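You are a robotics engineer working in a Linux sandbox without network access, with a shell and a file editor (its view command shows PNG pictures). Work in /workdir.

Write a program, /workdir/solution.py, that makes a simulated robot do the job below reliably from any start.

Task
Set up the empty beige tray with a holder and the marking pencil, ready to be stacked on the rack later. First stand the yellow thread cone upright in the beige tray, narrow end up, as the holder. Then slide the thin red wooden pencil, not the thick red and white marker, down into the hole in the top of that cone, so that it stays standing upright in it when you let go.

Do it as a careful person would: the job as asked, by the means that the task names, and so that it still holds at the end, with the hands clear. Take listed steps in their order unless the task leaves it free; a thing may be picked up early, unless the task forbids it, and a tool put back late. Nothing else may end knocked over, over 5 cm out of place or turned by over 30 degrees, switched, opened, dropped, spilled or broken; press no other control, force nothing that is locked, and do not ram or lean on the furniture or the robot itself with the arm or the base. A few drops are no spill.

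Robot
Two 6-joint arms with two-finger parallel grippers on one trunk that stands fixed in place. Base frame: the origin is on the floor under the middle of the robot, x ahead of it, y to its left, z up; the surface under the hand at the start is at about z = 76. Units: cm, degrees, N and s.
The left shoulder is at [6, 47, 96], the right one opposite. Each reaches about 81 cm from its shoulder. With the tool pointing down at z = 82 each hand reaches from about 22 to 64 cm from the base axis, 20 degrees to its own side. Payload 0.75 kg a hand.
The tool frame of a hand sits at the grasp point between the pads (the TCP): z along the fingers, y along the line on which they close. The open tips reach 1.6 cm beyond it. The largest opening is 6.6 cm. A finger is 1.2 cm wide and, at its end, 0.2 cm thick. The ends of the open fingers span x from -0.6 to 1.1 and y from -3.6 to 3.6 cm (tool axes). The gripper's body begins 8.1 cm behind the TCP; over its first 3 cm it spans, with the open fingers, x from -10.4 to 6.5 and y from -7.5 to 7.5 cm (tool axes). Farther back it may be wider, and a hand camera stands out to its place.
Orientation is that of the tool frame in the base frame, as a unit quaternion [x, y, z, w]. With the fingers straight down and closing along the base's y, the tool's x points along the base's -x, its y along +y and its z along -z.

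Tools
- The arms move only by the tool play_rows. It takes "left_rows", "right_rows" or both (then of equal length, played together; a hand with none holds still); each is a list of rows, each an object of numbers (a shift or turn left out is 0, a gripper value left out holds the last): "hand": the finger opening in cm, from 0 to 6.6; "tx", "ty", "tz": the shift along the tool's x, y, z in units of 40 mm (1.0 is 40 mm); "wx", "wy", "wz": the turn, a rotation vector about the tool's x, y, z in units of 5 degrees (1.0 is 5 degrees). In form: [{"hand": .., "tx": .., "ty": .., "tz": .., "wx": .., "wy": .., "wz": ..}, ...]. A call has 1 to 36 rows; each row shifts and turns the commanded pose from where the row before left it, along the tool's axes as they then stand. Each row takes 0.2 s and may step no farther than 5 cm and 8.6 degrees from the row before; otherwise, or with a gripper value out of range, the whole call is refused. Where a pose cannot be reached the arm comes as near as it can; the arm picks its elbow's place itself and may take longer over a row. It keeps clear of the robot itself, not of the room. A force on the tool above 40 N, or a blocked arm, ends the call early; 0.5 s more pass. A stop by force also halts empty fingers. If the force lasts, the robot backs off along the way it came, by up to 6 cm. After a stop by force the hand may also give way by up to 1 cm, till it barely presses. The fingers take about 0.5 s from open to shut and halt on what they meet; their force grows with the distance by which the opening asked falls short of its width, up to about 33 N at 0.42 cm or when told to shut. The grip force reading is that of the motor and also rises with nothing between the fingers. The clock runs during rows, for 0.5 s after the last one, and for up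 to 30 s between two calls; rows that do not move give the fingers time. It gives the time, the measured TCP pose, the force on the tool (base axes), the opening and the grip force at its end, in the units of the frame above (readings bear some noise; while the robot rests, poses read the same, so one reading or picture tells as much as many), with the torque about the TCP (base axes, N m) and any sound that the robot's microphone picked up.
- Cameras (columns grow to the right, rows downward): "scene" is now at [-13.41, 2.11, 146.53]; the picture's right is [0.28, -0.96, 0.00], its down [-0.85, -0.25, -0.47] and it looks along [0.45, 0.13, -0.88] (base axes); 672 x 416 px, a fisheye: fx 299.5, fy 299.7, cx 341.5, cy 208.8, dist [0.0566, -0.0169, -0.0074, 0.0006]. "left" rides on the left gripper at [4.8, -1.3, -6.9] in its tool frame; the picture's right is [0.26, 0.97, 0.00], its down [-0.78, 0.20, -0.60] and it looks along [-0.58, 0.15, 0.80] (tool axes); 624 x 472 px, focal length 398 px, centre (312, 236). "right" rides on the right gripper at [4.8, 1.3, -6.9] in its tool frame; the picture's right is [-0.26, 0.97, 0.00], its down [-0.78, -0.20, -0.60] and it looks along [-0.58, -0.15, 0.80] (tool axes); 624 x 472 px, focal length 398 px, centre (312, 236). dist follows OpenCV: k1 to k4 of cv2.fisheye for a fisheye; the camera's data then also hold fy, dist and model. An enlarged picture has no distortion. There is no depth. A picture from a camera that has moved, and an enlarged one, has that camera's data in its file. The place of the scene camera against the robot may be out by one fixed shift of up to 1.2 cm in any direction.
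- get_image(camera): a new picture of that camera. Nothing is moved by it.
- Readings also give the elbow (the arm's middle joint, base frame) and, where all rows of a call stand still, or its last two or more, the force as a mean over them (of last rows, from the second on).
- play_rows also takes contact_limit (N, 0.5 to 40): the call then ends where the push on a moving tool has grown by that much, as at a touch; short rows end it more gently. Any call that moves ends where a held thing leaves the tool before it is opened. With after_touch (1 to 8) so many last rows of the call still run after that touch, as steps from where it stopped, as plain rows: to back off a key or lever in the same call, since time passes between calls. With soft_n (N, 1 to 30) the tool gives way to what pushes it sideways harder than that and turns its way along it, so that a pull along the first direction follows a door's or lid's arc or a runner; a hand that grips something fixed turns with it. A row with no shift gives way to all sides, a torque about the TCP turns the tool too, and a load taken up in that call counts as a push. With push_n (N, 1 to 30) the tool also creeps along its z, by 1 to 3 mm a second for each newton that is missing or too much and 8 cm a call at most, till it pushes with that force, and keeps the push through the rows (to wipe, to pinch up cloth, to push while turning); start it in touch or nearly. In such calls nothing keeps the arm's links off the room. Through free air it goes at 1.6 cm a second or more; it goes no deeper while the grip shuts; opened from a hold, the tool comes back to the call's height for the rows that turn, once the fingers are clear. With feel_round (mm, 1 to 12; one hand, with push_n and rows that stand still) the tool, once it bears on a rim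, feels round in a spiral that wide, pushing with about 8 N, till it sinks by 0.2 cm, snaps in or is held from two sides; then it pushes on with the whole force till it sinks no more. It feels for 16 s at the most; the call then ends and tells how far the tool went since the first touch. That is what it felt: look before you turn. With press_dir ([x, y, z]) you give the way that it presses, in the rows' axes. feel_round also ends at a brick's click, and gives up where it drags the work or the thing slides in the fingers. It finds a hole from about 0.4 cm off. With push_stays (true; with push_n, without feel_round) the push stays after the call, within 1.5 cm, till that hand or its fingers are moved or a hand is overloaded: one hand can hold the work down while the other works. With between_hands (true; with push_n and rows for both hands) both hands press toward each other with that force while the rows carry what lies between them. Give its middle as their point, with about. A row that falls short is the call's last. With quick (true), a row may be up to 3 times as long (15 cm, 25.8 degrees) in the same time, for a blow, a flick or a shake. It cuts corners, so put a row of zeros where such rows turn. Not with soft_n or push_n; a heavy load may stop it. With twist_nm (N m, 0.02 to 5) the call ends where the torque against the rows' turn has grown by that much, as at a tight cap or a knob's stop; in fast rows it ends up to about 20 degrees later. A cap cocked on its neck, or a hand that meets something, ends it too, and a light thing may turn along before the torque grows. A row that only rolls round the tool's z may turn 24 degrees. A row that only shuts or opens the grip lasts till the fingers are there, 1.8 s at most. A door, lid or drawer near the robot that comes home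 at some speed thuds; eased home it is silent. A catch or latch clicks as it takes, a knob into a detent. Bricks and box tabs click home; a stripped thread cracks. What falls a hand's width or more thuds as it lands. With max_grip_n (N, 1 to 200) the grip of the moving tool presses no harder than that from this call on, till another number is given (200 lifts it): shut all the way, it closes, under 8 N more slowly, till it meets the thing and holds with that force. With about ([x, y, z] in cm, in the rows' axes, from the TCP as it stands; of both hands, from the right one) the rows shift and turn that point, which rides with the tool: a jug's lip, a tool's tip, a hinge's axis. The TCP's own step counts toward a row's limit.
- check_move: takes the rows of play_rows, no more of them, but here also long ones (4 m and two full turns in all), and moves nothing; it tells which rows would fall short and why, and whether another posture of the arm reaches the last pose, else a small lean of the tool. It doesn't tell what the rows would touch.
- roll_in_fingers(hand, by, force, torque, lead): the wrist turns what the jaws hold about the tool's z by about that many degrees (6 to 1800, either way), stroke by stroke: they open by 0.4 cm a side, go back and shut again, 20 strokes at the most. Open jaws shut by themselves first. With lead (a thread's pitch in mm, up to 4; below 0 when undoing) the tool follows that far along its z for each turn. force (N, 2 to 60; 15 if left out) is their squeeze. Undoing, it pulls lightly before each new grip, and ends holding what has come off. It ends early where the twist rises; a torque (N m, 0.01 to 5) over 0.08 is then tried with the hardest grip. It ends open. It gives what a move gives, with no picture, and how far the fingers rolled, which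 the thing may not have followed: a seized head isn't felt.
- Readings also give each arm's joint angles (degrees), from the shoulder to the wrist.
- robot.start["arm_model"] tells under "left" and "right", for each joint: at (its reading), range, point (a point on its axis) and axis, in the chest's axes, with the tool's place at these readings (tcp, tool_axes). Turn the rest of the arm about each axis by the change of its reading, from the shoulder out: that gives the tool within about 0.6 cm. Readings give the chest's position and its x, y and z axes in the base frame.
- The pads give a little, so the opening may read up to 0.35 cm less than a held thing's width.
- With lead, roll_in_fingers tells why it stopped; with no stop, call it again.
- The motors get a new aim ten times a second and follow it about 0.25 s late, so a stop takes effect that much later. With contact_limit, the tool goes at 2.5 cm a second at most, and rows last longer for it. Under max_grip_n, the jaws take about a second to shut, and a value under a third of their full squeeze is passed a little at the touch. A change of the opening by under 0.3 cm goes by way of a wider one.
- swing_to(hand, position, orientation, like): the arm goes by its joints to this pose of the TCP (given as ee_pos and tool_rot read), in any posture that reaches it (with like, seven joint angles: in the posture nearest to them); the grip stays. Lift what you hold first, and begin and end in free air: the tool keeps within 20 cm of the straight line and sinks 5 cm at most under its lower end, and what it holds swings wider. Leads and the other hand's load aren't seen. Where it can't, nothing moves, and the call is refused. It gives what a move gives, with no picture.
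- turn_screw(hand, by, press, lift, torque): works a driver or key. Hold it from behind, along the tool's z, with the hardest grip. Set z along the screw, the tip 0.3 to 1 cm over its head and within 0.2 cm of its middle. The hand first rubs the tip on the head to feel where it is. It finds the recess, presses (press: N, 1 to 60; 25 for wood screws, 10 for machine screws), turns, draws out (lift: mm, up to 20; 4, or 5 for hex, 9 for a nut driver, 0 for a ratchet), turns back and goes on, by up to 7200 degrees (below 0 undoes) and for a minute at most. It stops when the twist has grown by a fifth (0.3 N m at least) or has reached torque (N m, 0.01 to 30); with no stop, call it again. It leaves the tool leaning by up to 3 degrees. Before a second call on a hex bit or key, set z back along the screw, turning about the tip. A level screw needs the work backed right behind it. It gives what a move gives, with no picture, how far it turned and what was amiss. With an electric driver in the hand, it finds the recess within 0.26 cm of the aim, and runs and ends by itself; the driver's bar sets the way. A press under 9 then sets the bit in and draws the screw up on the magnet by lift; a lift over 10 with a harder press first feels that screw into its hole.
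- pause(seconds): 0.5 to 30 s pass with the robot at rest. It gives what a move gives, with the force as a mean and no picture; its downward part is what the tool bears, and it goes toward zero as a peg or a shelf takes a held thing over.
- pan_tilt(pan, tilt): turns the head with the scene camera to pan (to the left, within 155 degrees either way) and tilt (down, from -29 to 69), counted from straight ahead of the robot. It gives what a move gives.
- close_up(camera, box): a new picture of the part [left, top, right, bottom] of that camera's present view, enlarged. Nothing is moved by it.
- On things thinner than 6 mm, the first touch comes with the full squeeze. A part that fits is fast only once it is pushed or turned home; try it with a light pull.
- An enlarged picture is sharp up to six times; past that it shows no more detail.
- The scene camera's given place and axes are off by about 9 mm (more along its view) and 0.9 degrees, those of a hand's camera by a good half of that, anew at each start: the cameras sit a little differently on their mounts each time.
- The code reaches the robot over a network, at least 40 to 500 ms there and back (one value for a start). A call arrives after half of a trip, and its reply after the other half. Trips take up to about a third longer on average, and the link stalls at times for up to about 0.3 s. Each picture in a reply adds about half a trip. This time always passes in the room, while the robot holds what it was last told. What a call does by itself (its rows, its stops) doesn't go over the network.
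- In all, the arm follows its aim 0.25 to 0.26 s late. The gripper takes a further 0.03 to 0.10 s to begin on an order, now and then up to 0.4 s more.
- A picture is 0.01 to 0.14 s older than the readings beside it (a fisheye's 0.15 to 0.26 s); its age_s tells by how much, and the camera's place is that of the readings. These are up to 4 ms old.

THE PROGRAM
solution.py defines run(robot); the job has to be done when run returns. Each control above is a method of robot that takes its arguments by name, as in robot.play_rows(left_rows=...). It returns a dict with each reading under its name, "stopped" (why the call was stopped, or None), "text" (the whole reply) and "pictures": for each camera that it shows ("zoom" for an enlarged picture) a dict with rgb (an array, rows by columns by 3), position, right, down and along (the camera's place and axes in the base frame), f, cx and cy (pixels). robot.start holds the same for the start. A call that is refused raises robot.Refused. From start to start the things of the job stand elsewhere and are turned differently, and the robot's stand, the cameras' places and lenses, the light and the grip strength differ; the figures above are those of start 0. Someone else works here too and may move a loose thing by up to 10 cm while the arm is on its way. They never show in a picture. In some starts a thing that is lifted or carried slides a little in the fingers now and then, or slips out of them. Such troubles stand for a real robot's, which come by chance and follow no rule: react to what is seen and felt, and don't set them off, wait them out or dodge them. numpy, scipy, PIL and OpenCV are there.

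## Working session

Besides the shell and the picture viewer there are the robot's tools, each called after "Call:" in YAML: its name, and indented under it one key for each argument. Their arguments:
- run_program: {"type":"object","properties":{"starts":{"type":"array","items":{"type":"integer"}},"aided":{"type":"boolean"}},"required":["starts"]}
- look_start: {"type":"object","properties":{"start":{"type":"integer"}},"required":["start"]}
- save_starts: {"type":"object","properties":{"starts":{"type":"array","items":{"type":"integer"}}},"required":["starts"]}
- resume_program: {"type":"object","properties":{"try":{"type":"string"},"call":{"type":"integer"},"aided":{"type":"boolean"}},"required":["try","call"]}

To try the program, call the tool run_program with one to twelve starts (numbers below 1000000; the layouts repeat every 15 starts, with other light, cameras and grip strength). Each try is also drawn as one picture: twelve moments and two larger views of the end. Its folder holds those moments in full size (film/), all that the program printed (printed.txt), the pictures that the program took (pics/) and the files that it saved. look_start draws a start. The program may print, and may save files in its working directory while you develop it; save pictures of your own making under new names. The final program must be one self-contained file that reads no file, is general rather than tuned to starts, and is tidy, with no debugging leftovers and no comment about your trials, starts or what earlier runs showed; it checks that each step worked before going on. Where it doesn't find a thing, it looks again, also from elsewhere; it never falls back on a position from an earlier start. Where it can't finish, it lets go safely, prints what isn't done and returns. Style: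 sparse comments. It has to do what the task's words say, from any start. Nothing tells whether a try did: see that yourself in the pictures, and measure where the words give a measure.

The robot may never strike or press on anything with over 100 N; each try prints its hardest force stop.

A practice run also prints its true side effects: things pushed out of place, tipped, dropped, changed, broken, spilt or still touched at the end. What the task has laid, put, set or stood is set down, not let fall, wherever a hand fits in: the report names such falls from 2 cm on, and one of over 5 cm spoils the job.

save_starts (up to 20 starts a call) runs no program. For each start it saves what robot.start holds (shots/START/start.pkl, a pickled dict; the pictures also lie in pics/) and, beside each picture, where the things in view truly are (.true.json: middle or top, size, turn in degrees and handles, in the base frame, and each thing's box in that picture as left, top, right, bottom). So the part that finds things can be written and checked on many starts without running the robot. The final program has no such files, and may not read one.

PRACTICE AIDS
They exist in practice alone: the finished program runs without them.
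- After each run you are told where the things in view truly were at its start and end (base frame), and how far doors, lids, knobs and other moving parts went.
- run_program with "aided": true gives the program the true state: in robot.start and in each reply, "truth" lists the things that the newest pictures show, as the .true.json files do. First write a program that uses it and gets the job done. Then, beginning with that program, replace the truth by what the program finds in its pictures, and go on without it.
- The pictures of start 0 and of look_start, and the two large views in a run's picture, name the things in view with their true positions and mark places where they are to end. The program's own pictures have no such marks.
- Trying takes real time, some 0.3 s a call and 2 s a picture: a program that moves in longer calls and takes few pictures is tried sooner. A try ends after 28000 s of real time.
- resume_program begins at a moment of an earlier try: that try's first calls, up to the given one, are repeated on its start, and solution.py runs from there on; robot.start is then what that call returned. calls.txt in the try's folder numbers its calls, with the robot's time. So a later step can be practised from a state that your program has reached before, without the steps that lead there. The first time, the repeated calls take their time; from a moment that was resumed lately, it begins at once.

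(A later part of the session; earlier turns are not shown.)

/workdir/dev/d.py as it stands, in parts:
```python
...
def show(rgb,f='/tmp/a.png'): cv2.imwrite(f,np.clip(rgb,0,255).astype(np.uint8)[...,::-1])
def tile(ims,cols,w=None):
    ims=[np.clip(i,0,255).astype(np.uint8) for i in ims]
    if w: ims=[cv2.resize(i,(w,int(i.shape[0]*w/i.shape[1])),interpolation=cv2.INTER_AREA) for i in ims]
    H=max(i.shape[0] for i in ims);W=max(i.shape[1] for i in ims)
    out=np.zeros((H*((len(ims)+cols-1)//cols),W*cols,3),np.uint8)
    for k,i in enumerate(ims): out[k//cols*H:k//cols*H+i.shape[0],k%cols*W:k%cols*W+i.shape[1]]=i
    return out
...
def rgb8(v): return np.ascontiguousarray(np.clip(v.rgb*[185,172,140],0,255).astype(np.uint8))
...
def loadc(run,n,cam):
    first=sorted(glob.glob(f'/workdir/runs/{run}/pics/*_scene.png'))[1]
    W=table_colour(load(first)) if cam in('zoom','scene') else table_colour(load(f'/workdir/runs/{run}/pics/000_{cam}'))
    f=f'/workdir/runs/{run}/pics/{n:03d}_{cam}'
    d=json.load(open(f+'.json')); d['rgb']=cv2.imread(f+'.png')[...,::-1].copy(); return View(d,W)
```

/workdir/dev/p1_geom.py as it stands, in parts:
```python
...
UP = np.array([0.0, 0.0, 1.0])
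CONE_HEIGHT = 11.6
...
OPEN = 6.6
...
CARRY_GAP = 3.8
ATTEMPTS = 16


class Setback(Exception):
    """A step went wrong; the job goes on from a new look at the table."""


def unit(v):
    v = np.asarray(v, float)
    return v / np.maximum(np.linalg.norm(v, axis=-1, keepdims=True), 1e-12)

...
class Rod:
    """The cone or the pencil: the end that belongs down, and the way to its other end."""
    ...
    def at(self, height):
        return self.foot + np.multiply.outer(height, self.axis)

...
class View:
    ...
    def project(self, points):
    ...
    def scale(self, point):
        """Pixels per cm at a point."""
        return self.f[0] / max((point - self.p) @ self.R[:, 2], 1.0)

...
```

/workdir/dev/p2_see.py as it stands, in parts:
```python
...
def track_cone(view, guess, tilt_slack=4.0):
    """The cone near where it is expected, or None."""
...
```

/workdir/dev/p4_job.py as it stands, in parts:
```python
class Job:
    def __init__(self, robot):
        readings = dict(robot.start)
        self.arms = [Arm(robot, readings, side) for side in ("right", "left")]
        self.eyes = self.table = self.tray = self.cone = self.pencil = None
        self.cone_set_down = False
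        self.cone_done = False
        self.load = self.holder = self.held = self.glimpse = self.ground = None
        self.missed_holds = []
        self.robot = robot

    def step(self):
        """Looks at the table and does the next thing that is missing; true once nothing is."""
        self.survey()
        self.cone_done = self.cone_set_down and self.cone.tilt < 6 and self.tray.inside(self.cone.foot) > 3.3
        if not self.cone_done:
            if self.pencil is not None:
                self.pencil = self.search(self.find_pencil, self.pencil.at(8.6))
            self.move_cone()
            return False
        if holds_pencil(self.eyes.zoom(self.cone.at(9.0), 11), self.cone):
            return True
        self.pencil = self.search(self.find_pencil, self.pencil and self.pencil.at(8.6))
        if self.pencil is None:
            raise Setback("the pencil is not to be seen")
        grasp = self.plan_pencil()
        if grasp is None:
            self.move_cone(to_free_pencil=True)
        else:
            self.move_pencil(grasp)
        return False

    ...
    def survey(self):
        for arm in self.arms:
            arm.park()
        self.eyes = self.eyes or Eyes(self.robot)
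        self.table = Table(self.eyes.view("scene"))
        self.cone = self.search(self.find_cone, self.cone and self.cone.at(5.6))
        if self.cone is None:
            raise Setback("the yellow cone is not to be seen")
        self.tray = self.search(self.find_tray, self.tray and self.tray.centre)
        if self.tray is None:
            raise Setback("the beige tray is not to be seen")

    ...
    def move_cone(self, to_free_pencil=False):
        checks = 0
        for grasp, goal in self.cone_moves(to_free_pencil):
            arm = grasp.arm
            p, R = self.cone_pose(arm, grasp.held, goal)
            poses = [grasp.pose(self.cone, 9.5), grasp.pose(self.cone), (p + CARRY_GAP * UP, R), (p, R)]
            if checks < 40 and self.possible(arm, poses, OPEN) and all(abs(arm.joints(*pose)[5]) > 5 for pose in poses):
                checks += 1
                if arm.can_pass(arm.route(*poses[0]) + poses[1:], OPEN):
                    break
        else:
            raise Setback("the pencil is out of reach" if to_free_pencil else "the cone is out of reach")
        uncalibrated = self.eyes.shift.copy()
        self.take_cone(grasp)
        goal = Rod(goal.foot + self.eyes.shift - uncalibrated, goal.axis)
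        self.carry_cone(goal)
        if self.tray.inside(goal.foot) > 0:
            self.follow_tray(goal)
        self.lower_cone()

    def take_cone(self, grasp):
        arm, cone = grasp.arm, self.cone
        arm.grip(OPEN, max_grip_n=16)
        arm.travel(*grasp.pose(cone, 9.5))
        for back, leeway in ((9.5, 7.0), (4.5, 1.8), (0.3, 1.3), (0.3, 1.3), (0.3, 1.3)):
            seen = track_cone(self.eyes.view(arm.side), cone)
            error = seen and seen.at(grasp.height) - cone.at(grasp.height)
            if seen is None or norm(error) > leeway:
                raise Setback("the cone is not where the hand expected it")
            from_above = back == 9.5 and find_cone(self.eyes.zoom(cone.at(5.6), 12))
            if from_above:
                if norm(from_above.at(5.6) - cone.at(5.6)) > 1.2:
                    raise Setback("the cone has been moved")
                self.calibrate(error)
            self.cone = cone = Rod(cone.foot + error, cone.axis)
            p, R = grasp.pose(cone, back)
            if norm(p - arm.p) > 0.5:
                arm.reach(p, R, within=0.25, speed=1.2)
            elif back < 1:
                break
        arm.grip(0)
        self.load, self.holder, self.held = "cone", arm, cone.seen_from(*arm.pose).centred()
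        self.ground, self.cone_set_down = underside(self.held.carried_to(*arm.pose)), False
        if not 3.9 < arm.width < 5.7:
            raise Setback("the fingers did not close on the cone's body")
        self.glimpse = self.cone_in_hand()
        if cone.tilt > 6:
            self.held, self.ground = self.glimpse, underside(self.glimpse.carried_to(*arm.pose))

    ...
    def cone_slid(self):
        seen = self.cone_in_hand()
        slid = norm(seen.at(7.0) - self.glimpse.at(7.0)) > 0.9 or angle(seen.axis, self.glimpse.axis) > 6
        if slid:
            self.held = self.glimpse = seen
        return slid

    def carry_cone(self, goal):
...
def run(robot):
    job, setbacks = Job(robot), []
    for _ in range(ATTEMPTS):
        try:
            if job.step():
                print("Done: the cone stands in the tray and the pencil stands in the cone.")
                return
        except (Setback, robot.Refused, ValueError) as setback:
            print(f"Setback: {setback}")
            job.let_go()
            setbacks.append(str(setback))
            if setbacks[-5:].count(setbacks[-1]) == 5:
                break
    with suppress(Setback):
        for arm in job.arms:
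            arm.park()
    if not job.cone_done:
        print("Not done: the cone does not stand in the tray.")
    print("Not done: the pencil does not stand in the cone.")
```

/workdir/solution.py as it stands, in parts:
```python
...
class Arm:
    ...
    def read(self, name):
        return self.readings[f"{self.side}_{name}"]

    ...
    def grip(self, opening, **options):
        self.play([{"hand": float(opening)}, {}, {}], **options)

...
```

```bash
cd /workdir && cp -r dev dev_bak2 && python3 - <<'E'
import re
def sub(f,a,b,n=1):
    s=open(f).read(); assert s.count(a)==n,(a,s.count(a)); open(f,'w').write(s.replace(a,b))
g,j='dev/p1_geom.py','dev/p4_job.py'
sub(g,'ATTEMPTS = 16\n','ATTEMPTS = 36\n')
sub(g,'''    """A step went wrong; the job goes on from a new look at the table."""
''','''    """A step went wrong; the job goes on from a new look at the table."""


class Impasse(Setback):
    """A thing cannot be found or reached."""
''')
sub(j,'raise Setback("the pencil is not to be seen")','raise Impasse("the pencil is not to be seen")')
sub(j,'raise Setback("the yellow cone is not to be seen")','raise Impasse("the yellow cone is not to be seen")')
sub(j,'raise Setback("the beige tray is not to be seen")','raise Impasse("the beige tray is not to be seen")')
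sub(j,'raise Setback("the pencil is out of reach" if','raise Impasse("the pencil is out of reach" if')
sub(j,'''        self.missed_holds = []
''','''        self.missed_holds = []
        self.cone_squeeze = 16
''')
sub(j,'arm.grip(OPEN, max_grip_n=16)','arm.grip(OPEN, max_grip_n=self.cone_squeeze)')
sub(j,'''        if slid:
            self.held = self.glimpse = seen
''','''        if slid:
            self.held = self.glimpse = seen
            self.cone_squeeze = 30
''')
sub(j,'''    job, setbacks = Job(robot), []
''','''    job, impasses = Job(robot), 0
''')
sub(j,'''            setbacks.append(str(setback))
            if setbacks[-5:].count(setbacks[-1]) == 5:
                break
''','''            impasses = impasses + 1 if isinstance(setback, Impasse) else 0
            if impasses == 4:
                break
''')
E
./build final; diff final_v1.py solution.py
```

```text
1352 solution.py
28c28
< ATTEMPTS = 16
---
> ATTEMPTS = 36
34a35,38
> class Impasse(Setback):
>     """A thing cannot be found or reached."""
> 
> 
799a804
>         self.cone_squeeze = 16
815c820
<             raise Setback("the pencil is not to be seen")
---
>             raise Impasse("the pencil is not to be seen")
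872c877
<             raise Setback("the yellow cone is not to be seen")
---
>             raise Impasse("the yellow cone is not to be seen")
875c880
<             raise Setback("the beige tray is not to be seen")
---
>             raise Impasse("the beige tray is not to be seen")
969c974
<             raise Setback("the pencil is out of reach" if to_free_pencil else "the cone is out of reach")
---
>             raise Impasse("the pencil is out of reach" if to_free_pencil else "the cone is out of reach")
980c985
<         arm.grip(OPEN, max_grip_n=16)
---
>         arm.grip(OPEN, max_grip_n=self.cone_squeeze)
1018a1024
>             self.cone_squeeze = 30
1329c1335
<     job, setbacks = Job(robot), []
---
>     job, impasses = Job(robot), 0
1338,1339c1344,1345
<             setbacks.append(str(setback))
<             if setbacks[-5:].count(setbacks[-1]) == 5:
---
>             impasses = impasses + 1 if isinstance(setback, Impasse) else 0
>             if impasses == 4:
```

Call:
run_program:
  starts: [212,213,214,215,216,217,218,219,220,221,222,223]
  aided: false

```text
start 212: the program ran to its end; ended at 394 s after 250 calls; force stops 1, the hardest at 40 N; side effects: none; picture: runs/034_start212/film.png
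truly, at the start (base frame, cm): thread cone middle [34.8, -1.6, 81.8], turned 99.0 degrees; button tray middle [40.2, 10.8, 77.0], turned -177.0 degrees; pencil middle [33.2, -23.3, 76.4], turned -121.0 degrees; marker pen middle [37.5, -45.7, 76.9], turned 90.0 degrees; pocket piece middle [56.5, -18.0, 76.0]; lamp gooseneck middle [67.8, -40.7, 92.3], turned to 0.2 degrees (shut 0.0, open -30.0); lamp button middle [61.1, -39.5, 79.7], slid to -0.0 (shut 0.0, open 0.2); gooseneck lamp middle [59.5, -39.5, 77.7], turned 90.0 degrees; test swatch middle [56.0, 13.0, 76.0]; pocket facing middle [56.5, -2.0, 76.0]; thread cone middle [58.0, 29.0, 88.2], turned 90.0 degrees; table drawer middle [42.7, -4.0, 66.2], slid to 0.0 (shut 0.0, open 22.0)
truly, at the end (base frame, cm): thread cone middle [40.4, 11.2, 82.2], turned 108.0 degrees; button tray middle [40.2, 11.0, 77.0], turned -177.0 degrees; pencil middle [40.5, 11.1, 85.0], turned 161.0 degrees; marker pen middle [37.5, -45.7, 76.9], turned 90.0 degrees; thread cone middle [58.0, 29.0, 88.2], turned 90.0 degrees; pattern weight middle [56.0, -55.0, 78.2], turned 90.0 degrees
truly, parts that move: lamp gooseneck turns from 0 (shut) to -30 (open) degrees: 0.2 at the start, 0.2 to 0.2 on the way, 0.2 at the end; lamp button slides from 0 (shut) to 2 (open) mm: -0 at the start, -0 to -0 on the way, -0 at the end; table drawer slides from 0 (shut) to 220 (open) mm: 0 at the start, 0 to 0 on the way, 0 at the end
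Setback: the cone is not where the hand expected it
Setback: the right arm was stopped: stopped in row 7 (right hand): the held thing left the tool; the commanded pose is now the measured one
Setback: the cone has slid in the fingers
Setback: the right arm was stopped: stopped in row 4 (right hand): the force on the tool passed its limit at 40 N (the readings are from after the stop); the commanded pose is now the measured one
Done: the cone stands in the tray and the pencil stands in the cone.

start 213: the program ran to its end; ended at 187 s after 144 calls; force stops 0; side effects: none; picture: runs/034_start213/film.png
truly, at the start (base frame, cm): thread cone middle [42.1, -3.7, 81.8], turned 64.0 degrees; button tray middle [46.4, 15.5, 77.0], turned -141.0 degrees; pencil middle [52.0, -20.4, 76.4], turned -155.0 degrees; marker pen middle [44.5, -42.0, 76.9], turned 90.0 degrees
truly, at the end (base frame, cm): thread cone middle [46.0, 14.9, 82.2], turned 78.0 degrees; button tray middle [46.4, 15.5, 77.0], turned -141.0 degrees; pencil middle [46.0, 14.7, 85.0], turned -154.0 degrees; marker pen middle [44.5, -42.0, 76.9], turned 90.0 degrees
truly, parts that move: table drawer slides from 0 (shut) to 220 (open) mm: 0 at the start, 0 to 0 on the way, 0 at the end; lamp button slides from 0 (shut) to 2 (open) mm: -0 at the start, -0 to -0 on the way, -0 at the end; lamp gooseneck turns from 0 (shut) to -30 (open) degrees: 0.2 at the start, 0.2 to 0.2 on the way, 0.2 at the end; presser foot lifter turns from 0 (shut) to 70 (open) degrees: -0 at the start, -0 to -0 on the way, -0 at the end; presser foot slides from -1 (shut) to 11 (open) mm: 0.1 at the start, 0.1 to 0.1 on the way, 0.1 at the end
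Done: the cone stands in the tray and the pencil stands in the cone.

start 214: the program ran to its end; ended at 170 s after 123 calls; force stops 0; side effects: none; picture: runs/034_start214/film.png
truly, at the start (base frame, cm): thread cone middle [40.0, -21.8, 81.8], turned -114.0 degrees; button tray middle [34.3, -2.8, 77.0], turned 140.0 degrees; pencil middle [43.2, -33.6, 76.4], turned 151.0 degrees; thread cone middle [58.0, 24.0, 88.2], turned 90.0 degrees; flat screwdriver middle [63.8, 30.0, 77.2], turned 92.0 degrees; full bobbin middle [70.3, 40.0, 76.8], turned 90.0 degrees; empty bobbin middle [70.3, 36.8, 76.8], turned 90.0 degrees; bobbin tray middle [72.0, 40.0, 76.8], turned 94.0 degrees; marker pen middle [37.5, -61.3, 76.9], turned 90.0 degrees; empty bobbin middle [73.7, 43.2, 76.8], turned 90.0 degrees; full bobbin middle [73.7, 40.0, 76.8], turned 90.0 degrees; lamp gooseneck middle [67.8, -45.7, 92.3], turned to 0.2 degrees (shut 0.0, open -30.0); full bobbin middle [73.7, 36.8, 76.8], turned 90.0 degrees
truly, at the end (base frame, cm): thread cone middle [34.7, -2.7, 82.2], turned -96.0 degrees; button tray middle [34.3, -2.8, 77.0], turned 140.0 degrees; pencil middle [34.6, -2.6, 85.0], turned -63.0 degrees; marker pen middle [37.5, -61.3, 76.9], turned 90.0 degrees; lamp gooseneck middle [67.8, -45.7, 92.3], turned to 0.2 degrees (shut 0.0, open -30.0)
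truly, parts that move: lamp gooseneck turns from 0 (shut) to -30 (open) degrees: 0.2 at the start, 0.2 to 0.2 on the way, 0.2 at the end; lamp button slides from 0 (shut) to 2 (open) mm: -0 at the start, -0 to -0 on the way, -0 at the end; table drawer slides from 0 (shut) to 220 (open) mm: 0 at the start, 0 to 0 on the way, 0 at the end; presser foot lifter turns from 0 (shut) to 70 (open) degrees: -0 at the start, -0 to -0 on the way, -0 at the end; presser foot slides from -1 (shut) to 11 (open) mm: 0.1 at the start, 0.1 to 0.1 on the way, 0.1 at the end; lamp head turns from 0 (shut) to 40 (open) degrees: 0 at the start, 0 to 0 on the way, 0 at the end
Setback: the cone is not where the hand expected it
Done: the cone stands in the tray and the pencil stands in the cone.

start 215: the program ran to its end; ended at 264 s after 202 calls; force stops 0; side effects: none; picture: runs/034_start215/film.png
truly, at the start (base frame, cm): thread cone middle [26.5, -15.8, 81.8], turned 59.0 degrees; button tray middle [31.1, 4.0, 77.0], turned 76.0 degrees; pencil middle [23.0, -33.9, 76.4], turned 82.0 degrees; marker pen middle [32.5, -52.8, 76.9], turned 90.0 degrees; pocket facing middle [51.5, -7.0, 76.0]; lamp gooseneck middle [62.8, -45.7, 92.3], turned to 0.2 degrees (shut 0.0, open -30.0); test swatch middle [51.0, 8.0, 76.0]; thread cone middle [53.0, 24.0, 88.2], turned 90.0 degrees; lamp button middle [56.1, -44.5, 79.7], slid to -0.0 (shut 0.0, open 0.2); gooseneck lamp middle [54.5, -44.5, 77.7], turned 90.0 degrees; pattern weight middle [51.0, -60.0, 78.2], turned 90.0 degrees; pocket piece middle [51.5, -23.0, 76.0]
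truly, at the end (base frame, cm): thread cone middle [30.9, 3.9, 82.2], turned 70.0 degrees; button tray middle [31.1, 4.0, 77.0], turned 76.0 degrees; pencil middle [31.0, 3.8, 85.0], turned -173.0 degrees; marker pen middle [32.5, -52.8, 76.9], turned 90.0 degrees; lamp gooseneck middle [62.8, -45.7, 92.3], turned to 0.2 degrees (shut 0.0, open -30.0); pattern weight middle [51.0, -60.0, 78.2], turned 90.0 degrees; lamp button middle [56.1, -44.5, 79.7], slid to -0.0 (shut 0.0, open 0.2); thread cone middle [53.0, 24.0, 88.2], turned 90.0 degrees; gooseneck lamp middle [54.5, -44.5, 77.7], turned 90.0 degrees
truly, parts that move: lamp gooseneck turns from 0 (shut) to -30 (open) degrees: 0.2 at the start, 0.2 to 0.2 on the way, 0.2 at the end; lamp button slides from 0 (shut) to 2 (open) mm: -0 at the start, -0 to -0 on the way, -0 at the end; table drawer slides from 0 (shut) to 220 (open) mm: 0 at the start, 0 to 0 on the way, 0 at the end
Setback: the cone has been moved
Done: the cone stands in the tray and the pencil stands in the cone.

start 216: the program ran to its end; ended at 172 s after 114 calls; force stops 0; side effects: none; picture: runs/034_start216/film.png
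truly, at the start (base frame, cm): thread cone middle [31.7, -12.2, 81.8], turned 38.0 degrees; button tray middle [33.3, 9.7, 77.0], turned 37.0 degrees; pencil middle [36.3, -40.6, 76.4], turned 172.0 degrees; thread cone middle [53.0, 24.0, 88.2], turned 90.0 degrees; pocket piece middle [51.5, -23.0, 76.0]; lamp gooseneck middle [62.8, -45.7, 92.3], turned to 0.2 degrees (shut 0.0, open -30.0); full bobbin middle [65.3, 40.0, 76.8], turned 90.0 degrees; marker pen middle [32.5, -52.7, 76.9], turned 90.0 degrees; empty bobbin middle [65.3, 36.8, 76.8], turned 90.0 degrees; lamp button middle [56.1, -44.5, 79.7], slid to -0.0 (shut 0.0, open 0.2); pocket facing middle [51.5, -7.0, 76.0]; gooseneck lamp middle [54.5, -44.5, 77.7], turned 90.0 degrees; bobbin tray middle [67.0, 40.0, 76.8], turned 94.0 degrees; empty bobbin middle [68.7, 43.2, 76.8], turned 90.0 degrees; full bobbin middle [68.7, 40.0, 76.8], turned 90.0 degrees; full bobbin middle [68.7, 36.8, 76.8], turned 90.0 degrees
truly, at the end (base frame, cm): thread cone middle [33.1, 9.8, 82.2], turned 46.0 degrees; button tray middle [33.4, 9.8, 77.0], turned 37.0 degrees; pencil middle [33.1, 9.6, 85.0], turned 85.0 degrees; marker pen middle [32.5, -52.7, 76.9], turned 90.0 degrees; lamp gooseneck middle [62.8, -45.7, 92.3], turned to 0.2 degrees (shut 0.0, open -30.0); thread cone middle [53.0, 24.0, 88.2], turned 90.0 degrees; pattern weight middle [51.0, -60.0, 78.2], turned 90.0 degrees; lamp button middle [56.1, -44.5, 79.7], slid to -0.0 (shut 0.0, open 0.2); gooseneck lamp middle [54.5, -44.5, 77.7], turned 90.0 degrees
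truly, parts that move: lamp gooseneck turns from 0 (shut) to -30 (open) degrees: 0.2 at the start, 0.2 to 0.2 on the way, 0.2 at the end; lamp button slides from 0 (shut) to 2 (open) mm: -0 at the start, -0 to -0 on the way, -0 at the end; presser foot lifter turns from 0 (shut) to 70 (open) degrees: -0 at the start, -0 to -0 on the way, -0 at the end; presser foot slides from -1 (shut) to 11 (open) mm: 0.1 at the start, 0.1 to 0.1 on the way, 0.1 at the end; needle bar slides from 0 (shut) to 31 (open) mm: 0 at the start, 0 to 0 on the way, 0 at the end
Done: the cone stands in the tray and the pencil stands in the cone.

start 217: the program ran to its end; ended at 167 s after 119 calls; force stops 0; side effects: none; picture: runs/034_start217/film.png
truly, at the start (base frame, cm): thread cone middle [40.5, -5.2, 81.8], turned 18.0 degrees; button tray middle [41.9, 14.3, 77.0], turned 88.0 degrees; pencil middle [50.1, -31.8, 76.4], turned 178.0 degrees; thread cone middle [63.0, 24.0, 88.2], turned 90.0 degrees
truly, at the end (base frame, cm): thread cone middle [41.8, 14.3, 82.2], turned 24.0 degrees; button tray middle [42.0, 14.4, 77.0], turned 88.0 degrees; pencil middle [41.9, 14.3, 85.0], turned -170.0 degrees; marker pen middle [42.5, -48.3, 76.9], turned 90.0 degrees
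truly, parts that move: table drawer slides from 0 (shut) to 220 (open) mm: 0 at the start, 0 to 0 on the way, 0 at the end; lamp gooseneck turns from 0 (shut) to -30 (open) degrees: 0.2 at the start, 0.2 to 0.2 on the way, 0.2 at the end; presser foot lifter turns from 0 (shut) to 70 (open) degrees: -0 at the start, -0 to -0 on the way, -0 at the end; lamp head turns from 0 (shut) to 40 (open) degrees: 0 at the start, 0 to 0 on the way, 0 at the end; lamp button slides from 0 (shut) to 2 (open) mm: -0 at the start, -0 to -0 on the way, -0 at the end; presser foot slides from -1 (shut) to 11 (open) mm: 0.1 at the start, 0.1 to 0.1 on the way, 0.1 at the end
Done: the cone stands in the tray and the pencil stands in the cone.

start 218: the program ran to its end; ended at 170 s after 137 calls; force stops 0; side effects: none; picture: runs/034_start218/film.png
truly, at the start (base frame, cm): thread cone middle [33.1, -17.1, 81.8], turned 158.0 degrees; button tray middle [33.7, 7.1, 77.0], turned 82.0 degrees; pencil middle [39.7, -36.6, 76.4], turned -27.0 degrees; lamp gooseneck middle [62.8, -35.7, 92.3], turned to 0.2 degrees (shut 0.0, open -30.0); pocket facing middle [51.5, 3.0, 76.0]; marker pen middle [32.5, -51.1, 76.9], turned 90.0 degrees; lamp button middle [56.1, -34.5, 79.7], slid to -0.0 (shut 0.0, open 0.2); gooseneck lamp middle [54.5, -34.5, 77.7], turned 90.0 degrees; pocket piece middle [51.5, -13.0, 76.0]; test swatch middle [51.0, 18.0, 76.0]; pattern weight middle [51.0, -50.0, 78.2], turned 90.0 degrees
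truly, at the end (base frame, cm): thread cone middle [34.0, 7.3, 82.2], turned 172.0 degrees; button tray middle [33.7, 7.1, 77.0], turned 83.0 degrees; pencil middle [34.1, 7.4, 85.0], turned -135.0 degrees; marker pen middle [32.5, -51.1, 76.9], turned 90.0 degrees; thread cone middle [53.0, 34.0, 88.2], turned 90.0 degrees; pattern weight middle [51.0, -50.0, 78.2], turned 90.0 degrees; lamp gooseneck middle [62.8, -35.7, 92.3], turned to 0.2 degrees (shut 0.0, open -30.0); pattern weight middle [53.0, -62.0, 78.2], turned 90.0 degrees
truly, parts that move: lamp gooseneck turns from 0 (shut) to -30 (open) degrees: 0.2 at the start, 0.2 to 0.2 on the way, 0.2 at the end; lamp button slides from 0 (shut) to 2 (open) mm: -0 at the start, -0 to -0 on the way, -0 at the end; presser foot lifter turns from 0 (shut) to 70 (open) degrees: -0 at the start, -0 to -0 on the way, -0 at the end
Done: the cone stands in the tray and the pencil stands in the cone.

start 219: the program ran to its end; ended at 228 s after 152 calls; force stops 0; side effects: none; picture: runs/034_start219/film.png
truly, at the start (base frame, cm): thread cone middle [44.3, -9.9, 81.8], turned -150.0 degrees; button tray middle [37.8, 11.0, 77.0], turned -83.0 degrees; pencil middle [46.7, -34.1, 76.4], turned 69.0 degrees; marker pen middle [37.5, -47.6, 76.9], turned 90.0 degrees; lamp gooseneck middle [67.8, -40.7, 92.3], turned to 0.2 degrees (shut 0.0, open -30.0); pocket piece middle [56.5, -18.0, 76.0]; thread cone middle [58.0, 29.0, 88.2], turned 90.0 degrees; test swatch middle [56.0, 13.0, 76.0]; lamp button middle [61.1, -39.5, 79.7], slid to -0.0 (shut 0.0, open 0.2); gooseneck lamp middle [59.5, -39.5, 77.7], turned 90.0 degrees; pocket facing middle [56.5, -2.0, 76.0]; table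 drawer middle [42.7, -4.0, 66.2], slid to 0.0 (shut 0.0, open 22.0)
truly, at the end (base frame, cm): thread cone middle [38.4, 11.4, 82.2], turned -133.0 degrees; button tray middle [37.8, 11.0, 77.0], turned -83.0 degrees; pencil middle [38.5, 11.6, 85.0], turned -108.0 degrees; marker pen middle [37.5, -47.6, 76.9], turned 90.0 degrees; thread cone middle [58.0, 29.0, 88.2], turned 90.0 degrees; pattern weight middle [56.0, -55.0, 78.2], turned 90.0 degrees
truly, parts that move: lamp gooseneck turns from 0 (shut) to -30 (open) degrees: 0.2 at the start, 0.2 to 0.2 on the way, 0.2 at the end; lamp button slides from 0 (shut) to 2 (open) mm: -0 at the start, -0 to -0 on the way, -0 at the end; table drawer slides from 0 (shut) to 220 (open) mm: 0 at the start, 0 to 0 on the way, 0 at the end; presser foot lifter turns from 0 (shut) to 70 (open) degrees: -0 at the start, -0 to -0 on the way, -0 at the end; lamp head turns from 0 (shut) to 40 (open) degrees: 0 at the start, 0 to 0 on the way, 0 at the end
Setback: the cone has slid in the fingers
Done: the cone stands in the tray and the pencil stands in the cone.

start 220: the program ran to its end; ended at 245 s after 185 calls; force stops 0; side effects: none; picture: runs/034_start220/film.png
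truly, at the start (base frame, cm): thread cone middle [48.7, -30.4, 81.8], turned 105.0 degrees; button tray middle [38.5, -4.2, 77.0], turned -27.0 degrees; pencil middle [39.5, -41.9, 76.4], turned 38.0 degrees; thread cone middle [58.0, 29.0, 88.2], turned 90.0 degrees; lamp gooseneck middle [67.8, -40.7, 92.3], turned to 0.2 degrees (shut 0.0, open -30.0); marker pen middle [37.5, -66.8, 76.9], turned 90.0 degrees; lamp button middle [61.1, -39.5, 79.7], slid to -0.0 (shut 0.0, open 0.2); pattern weight middle [56.0, -55.0, 78.2], turned 90.0 degrees; gooseneck lamp middle [59.5, -39.5, 77.7], turned 90.0 degrees; flat screwdriver middle [63.8, 35.0, 77.2], turned 92.0 degrees
truly, at the end (base frame, cm): thread cone middle [38.2, -4.1, 82.2], turned 131.0 degrees; button tray middle [38.5, -4.2, 77.0], turned -27.0 degrees; pencil middle [38.3, -4.1, 85.0], turned -175.0 degrees; marker pen middle [37.5, -66.8, 76.9], turned 90.0 degrees; thread cone middle [58.0, 29.0, 88.2], turned 90.0 degrees
truly, parts that move: lamp gooseneck turns from 0 (shut) to -30 (open) degrees: 0.2 at the start, 0.2 to 0.2 on the way, 0.2 at the end; lamp button slides from 0 (shut) to 2 (open) mm: -0 at the start, -0 to -0 on the way, -0 at the end; table drawer slides from 0 (shut) to 220 (open) mm: 0 at the start, 0 to 0 on the way, 0 at the end; presser foot lifter turns from 0 (shut) to 70 (open) degrees: -0 at the start, -0 to -0 on the way, -0 at the end; lamp head turns from 0 (shut) to 40 (open) degrees: 0 at the start, 0 to 0 on the way, 0 at the end; presser foot slides from -1 (shut) to 11 (open) mm: 0.1 at the start, 0.1 to 0.1 on the way, 0.1 at the end; needle bar slides from 0 (shut) to 31 (open) mm: 0 at the start, 0 to 0 on the way, 0 at the end
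Setback: the cone is not where the hand expected it
Setback: the right arm was stopped: stopped in row 7 (right hand): the held thing left the tool; the commanded pose is now the measured one
Done: the cone stands in the tray and the pencil stands in the cone.

start 221: the program ran to its end; ended at 186 s after 156 calls; force stops 0; side effects: none; picture: runs/034_start221/film.png
truly, at the start (base frame, cm): thread cone middle [44.0, -9.4, 81.8], turned 74.0 degrees; button tray middle [34.4, 6.8, 77.0], turned -177.0 degrees; pencil middle [32.9, -34.3, 76.4], turned -167.0 degrees; marker pen middle [37.5, -46.7, 76.9], turned 90.0 degrees; pocket piece middle [56.5, -18.0, 76.0]; lamp gooseneck middle [67.8, -40.7, 92.3], turned to 0.2 degrees (shut 0.0, open -30.0); pocket facing middle [56.5, -2.0, 76.0]; test swatch middle [56.0, 13.0, 76.0]; lamp button middle [61.1, -39.5, 79.7], slid to -0.0 (shut 0.0, open 0.2); gooseneck lamp middle [59.5, -39.5, 77.7], turned 90.0 degrees; thread cone middle [58.0, 29.0, 88.2], turned 90.0 degrees; table drawer middle [42.7, -4.0, 66.2], slid to 0.0 (shut 0.0, open 22.0)
truly, at the end (base frame, cm): thread cone middle [34.1, 7.5, 82.2], turned 83.0 degrees; button tray middle [34.4, 6.9, 77.0], turned -177.0 degrees; pencil middle [34.2, 7.5, 85.0], turned -99.0 degrees; marker pen middle [37.5, -46.7, 76.9], turned 90.0 degrees; thread cone middle [58.0, 29.0, 88.2], turned 90.0 degrees; pattern weight middle [56.0, -55.0, 78.2], turned 90.0 degrees
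truly, parts that move: lamp gooseneck turns from 0 (shut) to -30 (open) degrees: 0.2 at the start, 0.2 to 0.2 on the way, 0.2 at the end; lamp button slides from 0 (shut) to 2 (open) mm: -0 at the start, -0 to -0 on the way, -0 at the end; table drawer slides from 0 (shut) to 220 (open) mm: 0 at the start, 0 to 0 on the way, 0 at the end; presser foot lifter turns from 0 (shut) to 70 (open) degrees: -0 at the start, -0 to -0 on the way, -0 at the end
Setback: the cone is not where the hand expected it
Done: the cone stands in the tray and the pencil stands in the cone.

start 222: the program ran to its end; ended at 179 s after 127 calls; force stops 0; side effects: none; picture: runs/034_start222/film.png
truly, at the start (base frame, cm): thread cone middle [48.2, -38.3, 81.8], turned -4.0 degrees; button tray middle [34.3, -7.7, 77.0], turned 160.0 degrees; pencil middle [33.1, -33.6, 76.4], turned -63.0 degrees; thread cone middle [58.0, 29.0, 88.2], turned 90.0 degrees; full bobbin middle [70.3, 45.0, 76.8], turned 90.0 degrees; lamp gooseneck middle [67.8, -40.7, 92.3], turned to 0.2 degrees (shut 0.0, open -30.0); empty bobbin middle [70.3, 41.8, 76.8], turned 90.0 degrees
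truly, at the end (base frame, cm): thread cone middle [34.8, -7.7, 82.2], turned 31.0 degrees; button tray middle [34.3, -7.7, 77.0], turned 160.0 degrees; pencil middle [34.8, -7.6, 85.0], turned -85.0 degrees; marker pen middle [37.5, -65.1, 76.9], turned 90.0 degrees; thread cone middle [58.0, 29.0, 88.2], turned 90.0 degrees
truly, parts that move: lamp gooseneck turns from 0 (shut) to -30 (open) degrees: 0.2 at the start, 0.2 to 0.2 on the way, 0.2 at the end; lamp button slides from 0 (shut) to 2 (open) mm: -0 at the start, -0 to -0 on the way, -0 at the end; presser foot lifter turns from 0 (shut) to 70 (open) degrees: -0 at the start, -0 to -0 on the way, -0 at the end; needle bar slides from 0 (shut) to 31 (open) mm: 0 at the start, 0 to 0 on the way, 0 at the end; presser foot slides from -1 (shut) to 11 (open) mm: 0.1 at the start, 0.1 to 0.1 on the way, 0.1 at the end; table drawer slides from 0 (shut) to 220 (open) mm: 0 at the start, 0 to 0 on the way, 0 at the end; lamp head turns from 0 (shut) to 40 (open) degrees: 0 at the start, 0 to 0 on the way, 0 at the end
Setback: the cone is not where the hand expected it
Done: the cone stands in the tray and the pencil stands in the cone.

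start 223: the program ran to its end; ended at 163 s after 114 calls; force stops 0; side effects: none; picture: runs/034_start223/film.png
truly, at the start (base frame, cm): thread cone middle [34.5, -22.0, 81.8], turned 33.0 degrees; button tray middle [38.8, -0.8, 77.0], turned -2.0 degrees; pencil middle [39.6, -43.5, 76.4], turned 93.0 degrees; lamp gooseneck middle [67.8, -40.7, 92.3], turned to 0.2 degrees (shut 0.0, open -30.0); pocket facing middle [56.5, -2.0, 76.0]; test swatch middle [56.0, 13.0, 76.0]; table drawer middle [42.7, -4.0, 66.2], slid to 0.0 (shut 0.0, open 22.0); pattern weight middle [56.0, -55.0, 78.2], turned 90.0 degrees; lamp button middle [61.1, -39.5, 79.7], slid to -0.0 (shut 0.0, open 0.2); marker pen middle [37.5, -69.2, 76.9], turned 90.0 degrees; gooseneck lamp middle [59.5, -39.5, 77.7], turned 90.0 degrees; pocket piece middle [56.5, -18.0, 76.0]; thread cone middle [58.0, 29.0, 88.2], turned 90.0 degrees
truly, at the end (base frame, cm): thread cone middle [39.1, 0.1, 82.2], turned 43.0 degrees; button tray middle [38.8, -0.8, 77.0], turned -2.0 degrees; pencil middle [39.1, 0.2, 85.0], turned -88.0 degrees; marker pen middle [37.5, -69.2, 76.9], turned 90.0 degrees; thread cone middle [58.0, 29.0, 88.2], turned 90.0 degrees
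truly, parts that move: lamp gooseneck turns from 0 (shut) to -30 (open) degrees: 0.2 at the start, 0.2 to 0.2 on the way, 0.2 at the end; table drawer slides from 0 (shut) to 220 (open) mm: 0 at the start, 0 to 0 on the way, 0 at the end; lamp button slides from 0 (shut) to 2 (open) mm: -0 at the start, -0 to -0 on the way, -0 at the end; presser foot lifter turns from 0 (shut) to 70 (open) degrees: -0 at the start, -0 to -0 on the way, -0 at the end
Done: the cone stands in the tray and the pencil stands in the cone.
```

View /workdir/runs/029_start200/film.png

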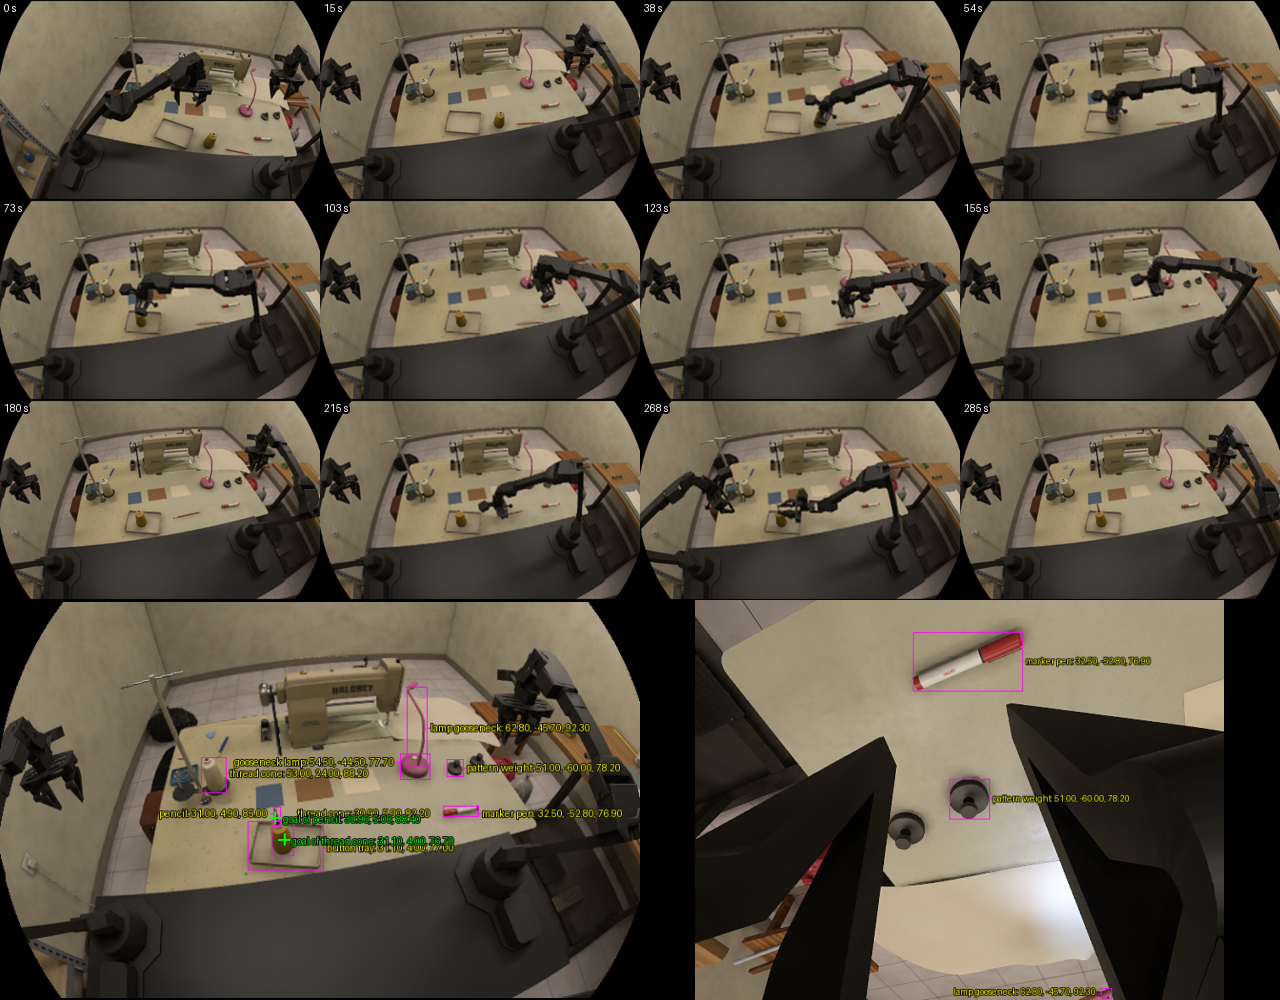

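View /workdir/runs/034_start212/film.png

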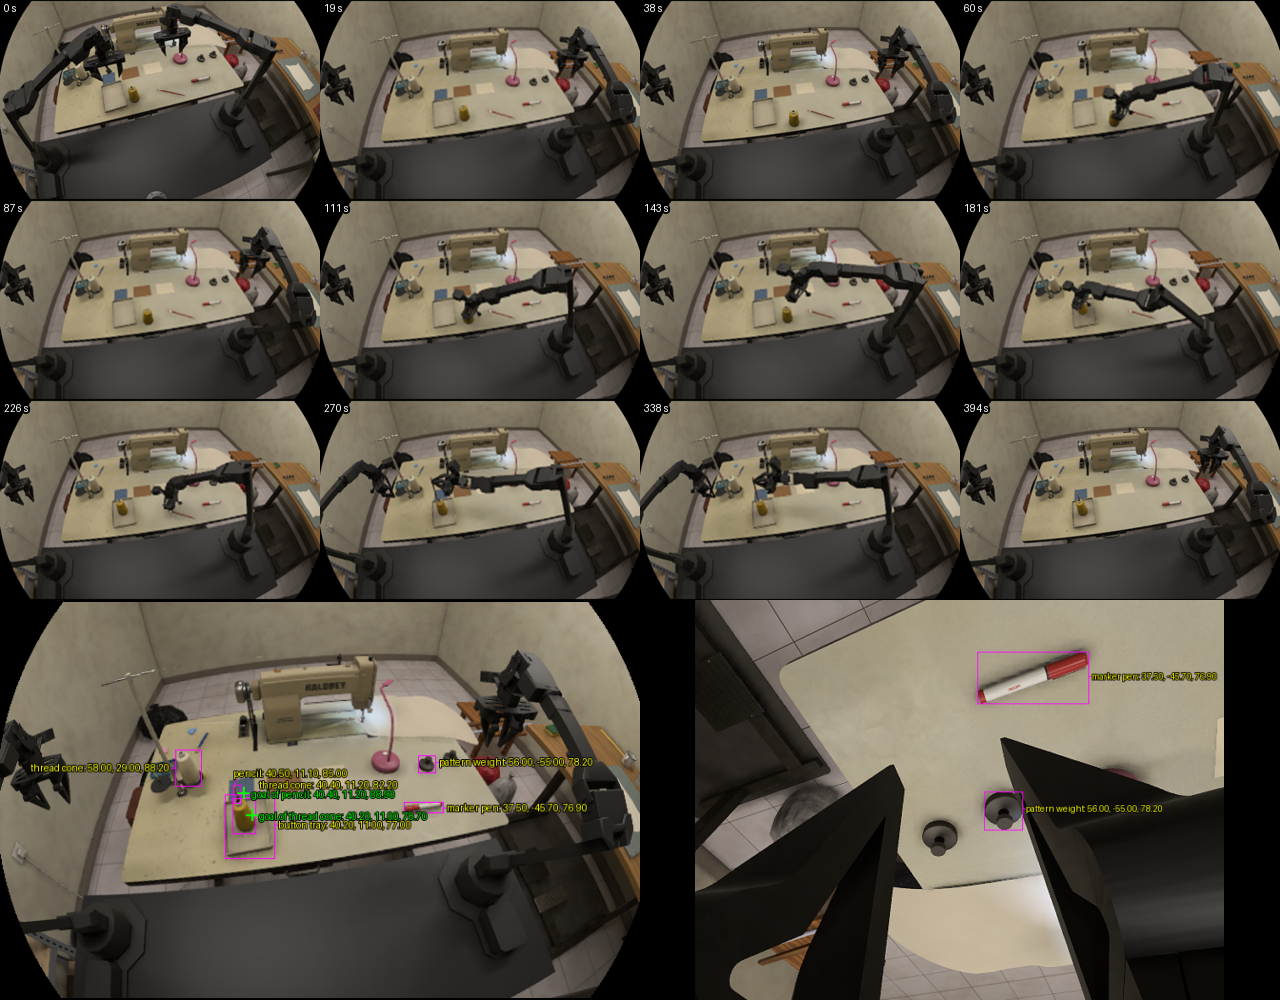

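```bash
cd /workdir && awk '{printf "%s:%s:%s ", $1,$2,substr($4,1,5)}' runs/034_start212/calls.txt; echo; ls runs/034_start212/pics/*.png | xargs -n1 basename | tr '\n' ' '; ls runs/034_start212/film
```

```text
1:4.2:play_ 2:10.4:play_ 3:12.0:pan_t 4:12.4:get_i 5:13.1:get_i 6:13.8:close 7:14.5:close 8:15.4:close 9:17.4:check 10:18.9:play_ 11:24.2:play_ 12:26.0:play_ 13:27.1:play_ 14:27.5:get_i 15:31.4:play_ 16:36.5:play_ 17:37.7:play_ 18:38.1:get_i 19:38.8:close 20:39.5:close 21:40.6:check 22:42.1:play_ 23:47.1:play_ 24:48.8:play_ 25:49.9:play_ 26:50.4:get_i 27:51.1:close 28:54.5:play_ 29:55.7:play_ 30:56.8:play_ 31:57.2:get_i 32:59.7:play_ 33:60.1:get_i 34:62.3:play_ 35:62.8:get_i 36:65.8:play_ 37:66.2:get_i 38:68.7:play_ 39:69.1:get_i 40:71.1:play_ 41:71.5:get_i 42:74.7:play_ 43:76.2:play_ 44:78.2:play_ 45:81.1:play_ 46:86.4:play_ 47:86.9:get_i 48:87.6:close 49:88.3:close 50:89.4:check 51:90.9:play_ 52:96.1:play_ 53:97.9:play_ 54:99.1:play_ 55:99.5:get_i 56:100.3:close 57:101.1:get_i 58:103.7:play_ 59:105.0:play_ 60:105.5:get_i 61:107.8:play_ 62:108.2:get_i 63:111.1:play_ 64:111.5:get_i 65:113.9:play_ 66:114.3:get_i 67:116.4:play_ 68:116.8:get_i 69:118.9:play_ 70:121.2:play_ 71:122.3:play_ 72:124.0:play_ 73:127.0:play_ 74:132.2:play_ 75:133.4:play_ 76:133.8:get_i 77:134.5:close 78:135.2:close 79:136.3:check 80:137.8:play_ 81:143.0:play_ 82:144.7:play_ 83:145.8:play_ 84:146.3:get_i 85:147.1:close 86:147.9:get_i 87:150.4:play_ 88:151.7:play_ 89:152.8:play_ 90:153.2:get_i 91:155.5:play_ 92:156.7:play_ 93:157.1:get_i 94:159.1:play_ 95:159.5:get_i 96:161.9:play_ 97:162.3:get_i 98:164.4:play_ 99:164.8:get_i 100:167.4:play_ 101:167.9:get_i 102:170.9:play_ 103:171.3:get_i 104:174.2:play_ 105:174.6:get_i 106:176.2:play_ 107:176.7:get_i 108:177.4:close 109:180.4:play_ 110:182.8:play_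 111:185.1:play_ 112:186.2:play_ 113:188.0:play_ 114:189.6:play_ 115:192.5:play_ 116:194.5:play_ 117:200.8:play_ 118:202.2:play_ 119:202.6:get_i 120:203.2:close 121:204.1:close 122:205.1:close 123:205.8:close 124:207.8:close 125:210.4:play_ 126:210.8:check 127:213.4:play_ 128:217.6:play_ 129:219.7:play_ 130:220.8:play_ 131:221.3:get_i 132:223.3:play_ 133:223.7:check 134:226.2:play_ 135:227.4:play_ 136:227.8:get_i 137:229.4:play_ 138:230.5:play_ 139:230.9:get_i 140:232.5:play_ 141:234.8:play_ 142:237.1:play_ 143:238.3:play_ 144:240.0:play_ 145:241.9:play_ 146:243.5:play_ 147:246.2:play_ 148:247.3:play_ 149:248.9:play_ 150:252.7:play_ 151:254.0:play_ 152:256.4:play_ 153:256.8:close 154:257.6:check 155:261.3:play_ 156:266.4:play_ 157:266.9:close 158:267.5:get_i 159:269.9:play_ 160:271.5:play_ 161:273.0:play_ 162:273.4:close 163:274.2:get_i 164:275.9:play_ 165:277.3:play_ 166:277.7:close 167:278.3:get_i 168:281.1:play_ 169:281.5:close 170:282.3:get_i 171:284.3:play_ 172:286.0:play_ 173:287.5:play_ 174:287.9:close 175:288.6:get_i 176:290.3:play_ 177:291.4:play_ 178:291.8:close 179:292.6:get_i 180:295.5:play_ 181:297.1:play_ 182:298.4:play_ 183:298.8:close 184:299.8:check 185:300.9:play_ 186:302.1:play_ 187:303.6:play_ 188:304.1:close 189:304.7:get_i 190:307.7:play_ 191:309.3:play_ 192:309.7:close 193:310.4:get_i 194:311.9:play_ 195:313.2:play_ 196:313.7:close 197:314.3:get_i 198:317.1:play_ 199:317.5:close 200:318.2:get_i 201:320.4:play_ 202:321.9:play_ 203:323.4:play_ 204:323.8:close 205:324.6:get_i 206:326.8:play_ 207:328.3:play_ 208:328.7:close 209:329.4:get_i 210:331.2:play_ 211:332.4:play_ 212:333.5:play_ 213:333.9:close 214:334.7:get_i 215:337.5:play_ 216:339.1:play_ 217:340.7:play_ 218:341.1:close 219:341.9:check 220:343.1:play_ 221:344.2:play_ 222:344.6:close 223:345.3:get_i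 224:348.0:play_ 225:350.3:play_ 226:350.8:close 227:351.4:get_i 228:354.2:play_ 229:354.7:close 230:355.4:get_i 231:358.1:play_ 232:358.6:close 233:359.2:get_i 234:361.8:play_ 235:362.2:close 236:362.8:get_i 237:365.6:play_ 238:367.9:play_ 239:370.2:play_ 240:371.4:play_ 241:373.1:play_ 242:376.3:play_ 243:378.7:play_ 244:385.6:play_ 245:386.7:play_ 246:390.4:play_ 247:390.9:get_i 248:391.5:close 249:392.4:close 250:393.5:close 
000_left.png 000_right.png 000_scene.png 005_scene.png 006_scene.png 007_zoom.png 008_zoom.png 009_zoom.png 017_right.png 023_scene.png 024_zoom.png 025_zoom.png 032_right.png 033_zoom.png 038_right.png 040_right.png 043_right.png 046_right.png 048_right.png 051_right.png 059_scene.png 060_zoom.png 061_zoom.png 068_right.png 069_zoom.png 070_right.png 074_right.png 076_right.png 079_right.png 081_right.png 083_right.png 093_scene.png 094_zoom.png 095_zoom.png 102_right.png 103_zoom.png 104_right.png 109_right.png 112_right.png 114_right.png 117_right.png 119_right.png 121_right.png 124_right.png 126_right.png 128_right.png 129_zoom.png 142_scene.png 143_zoom.png 144_zoom.png 145_zoom.png 146_zoom.png 147_zoom.png 155_right.png 161_right.png 164_right.png 180_zoom.png 184_zoom.png 185_left.png 190_zoom.png 191_left.png 194_zoom.png 195_left.png 197_zoom.png 198_left.png 203_zoom.png 204_left.png 207_zoom.png 208_left.png 212_zoom.png 218_zoom.png 219_left.png 222_zoom.png 223_left.png 226_zoom.png 227_left.png 229_zoom.png 230_left.png 235_zoom.png 236_left.png 239_zoom.png 240_left.png 244_zoom.png 245_left.png 250_zoom.png 254_zoom.png 255_left.png 258_zoom.png 259_left.png 261_zoom.png 262_left.png 265_zoom.png 266_left.png 268_zoom.png 269_left.png 281_scene.png 282_zoom.png 283_zoom.png 284_zoom.png 00_0s.png
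01_19s.png
02_38s.png
03_60s.png
04_87s.png
05_111s.png
06_143s.png
07_181s.png
08_226s.png
09_270s.png
10_338s.png
11_394s.png
```

```bash
cd /workdir && cat > /tmp/c.py <<'E'
exec(open('/workdir/dev/ds.py').read())
run='034_start212'
ims=[]
for n in (184,190,194,197,203,207,218,222,226,229,235,239,244,254,258,261):
    for k,cam in ((n,'zoom'),(n+1,'left')):
        v=loadc(run,k,cam)
        c=track_cone(v,Rod(np.array([40.4,11.2,76.4]),UP))
        top=v.project(c.at(CONE_HEIGHT+2.5)); s=v.scale(c.at(CONE_HEIGHT))*4.6
        im=cv2.getRectSubPix(rgb8(v),(int(2*s),int(2*s)),tuple(map(float,top)))
        im=cv2.resize(im,(190,190),interpolation=cv2.INTER_CUBIC); cv2.putText(im,f'{k}{cam[0]}',(2,12),0,0.45,(0,255,255),1)
        ims.append(im)
show(tile(ims,8))
E
./py /tmp/c.py
```

```text
(no output)
```

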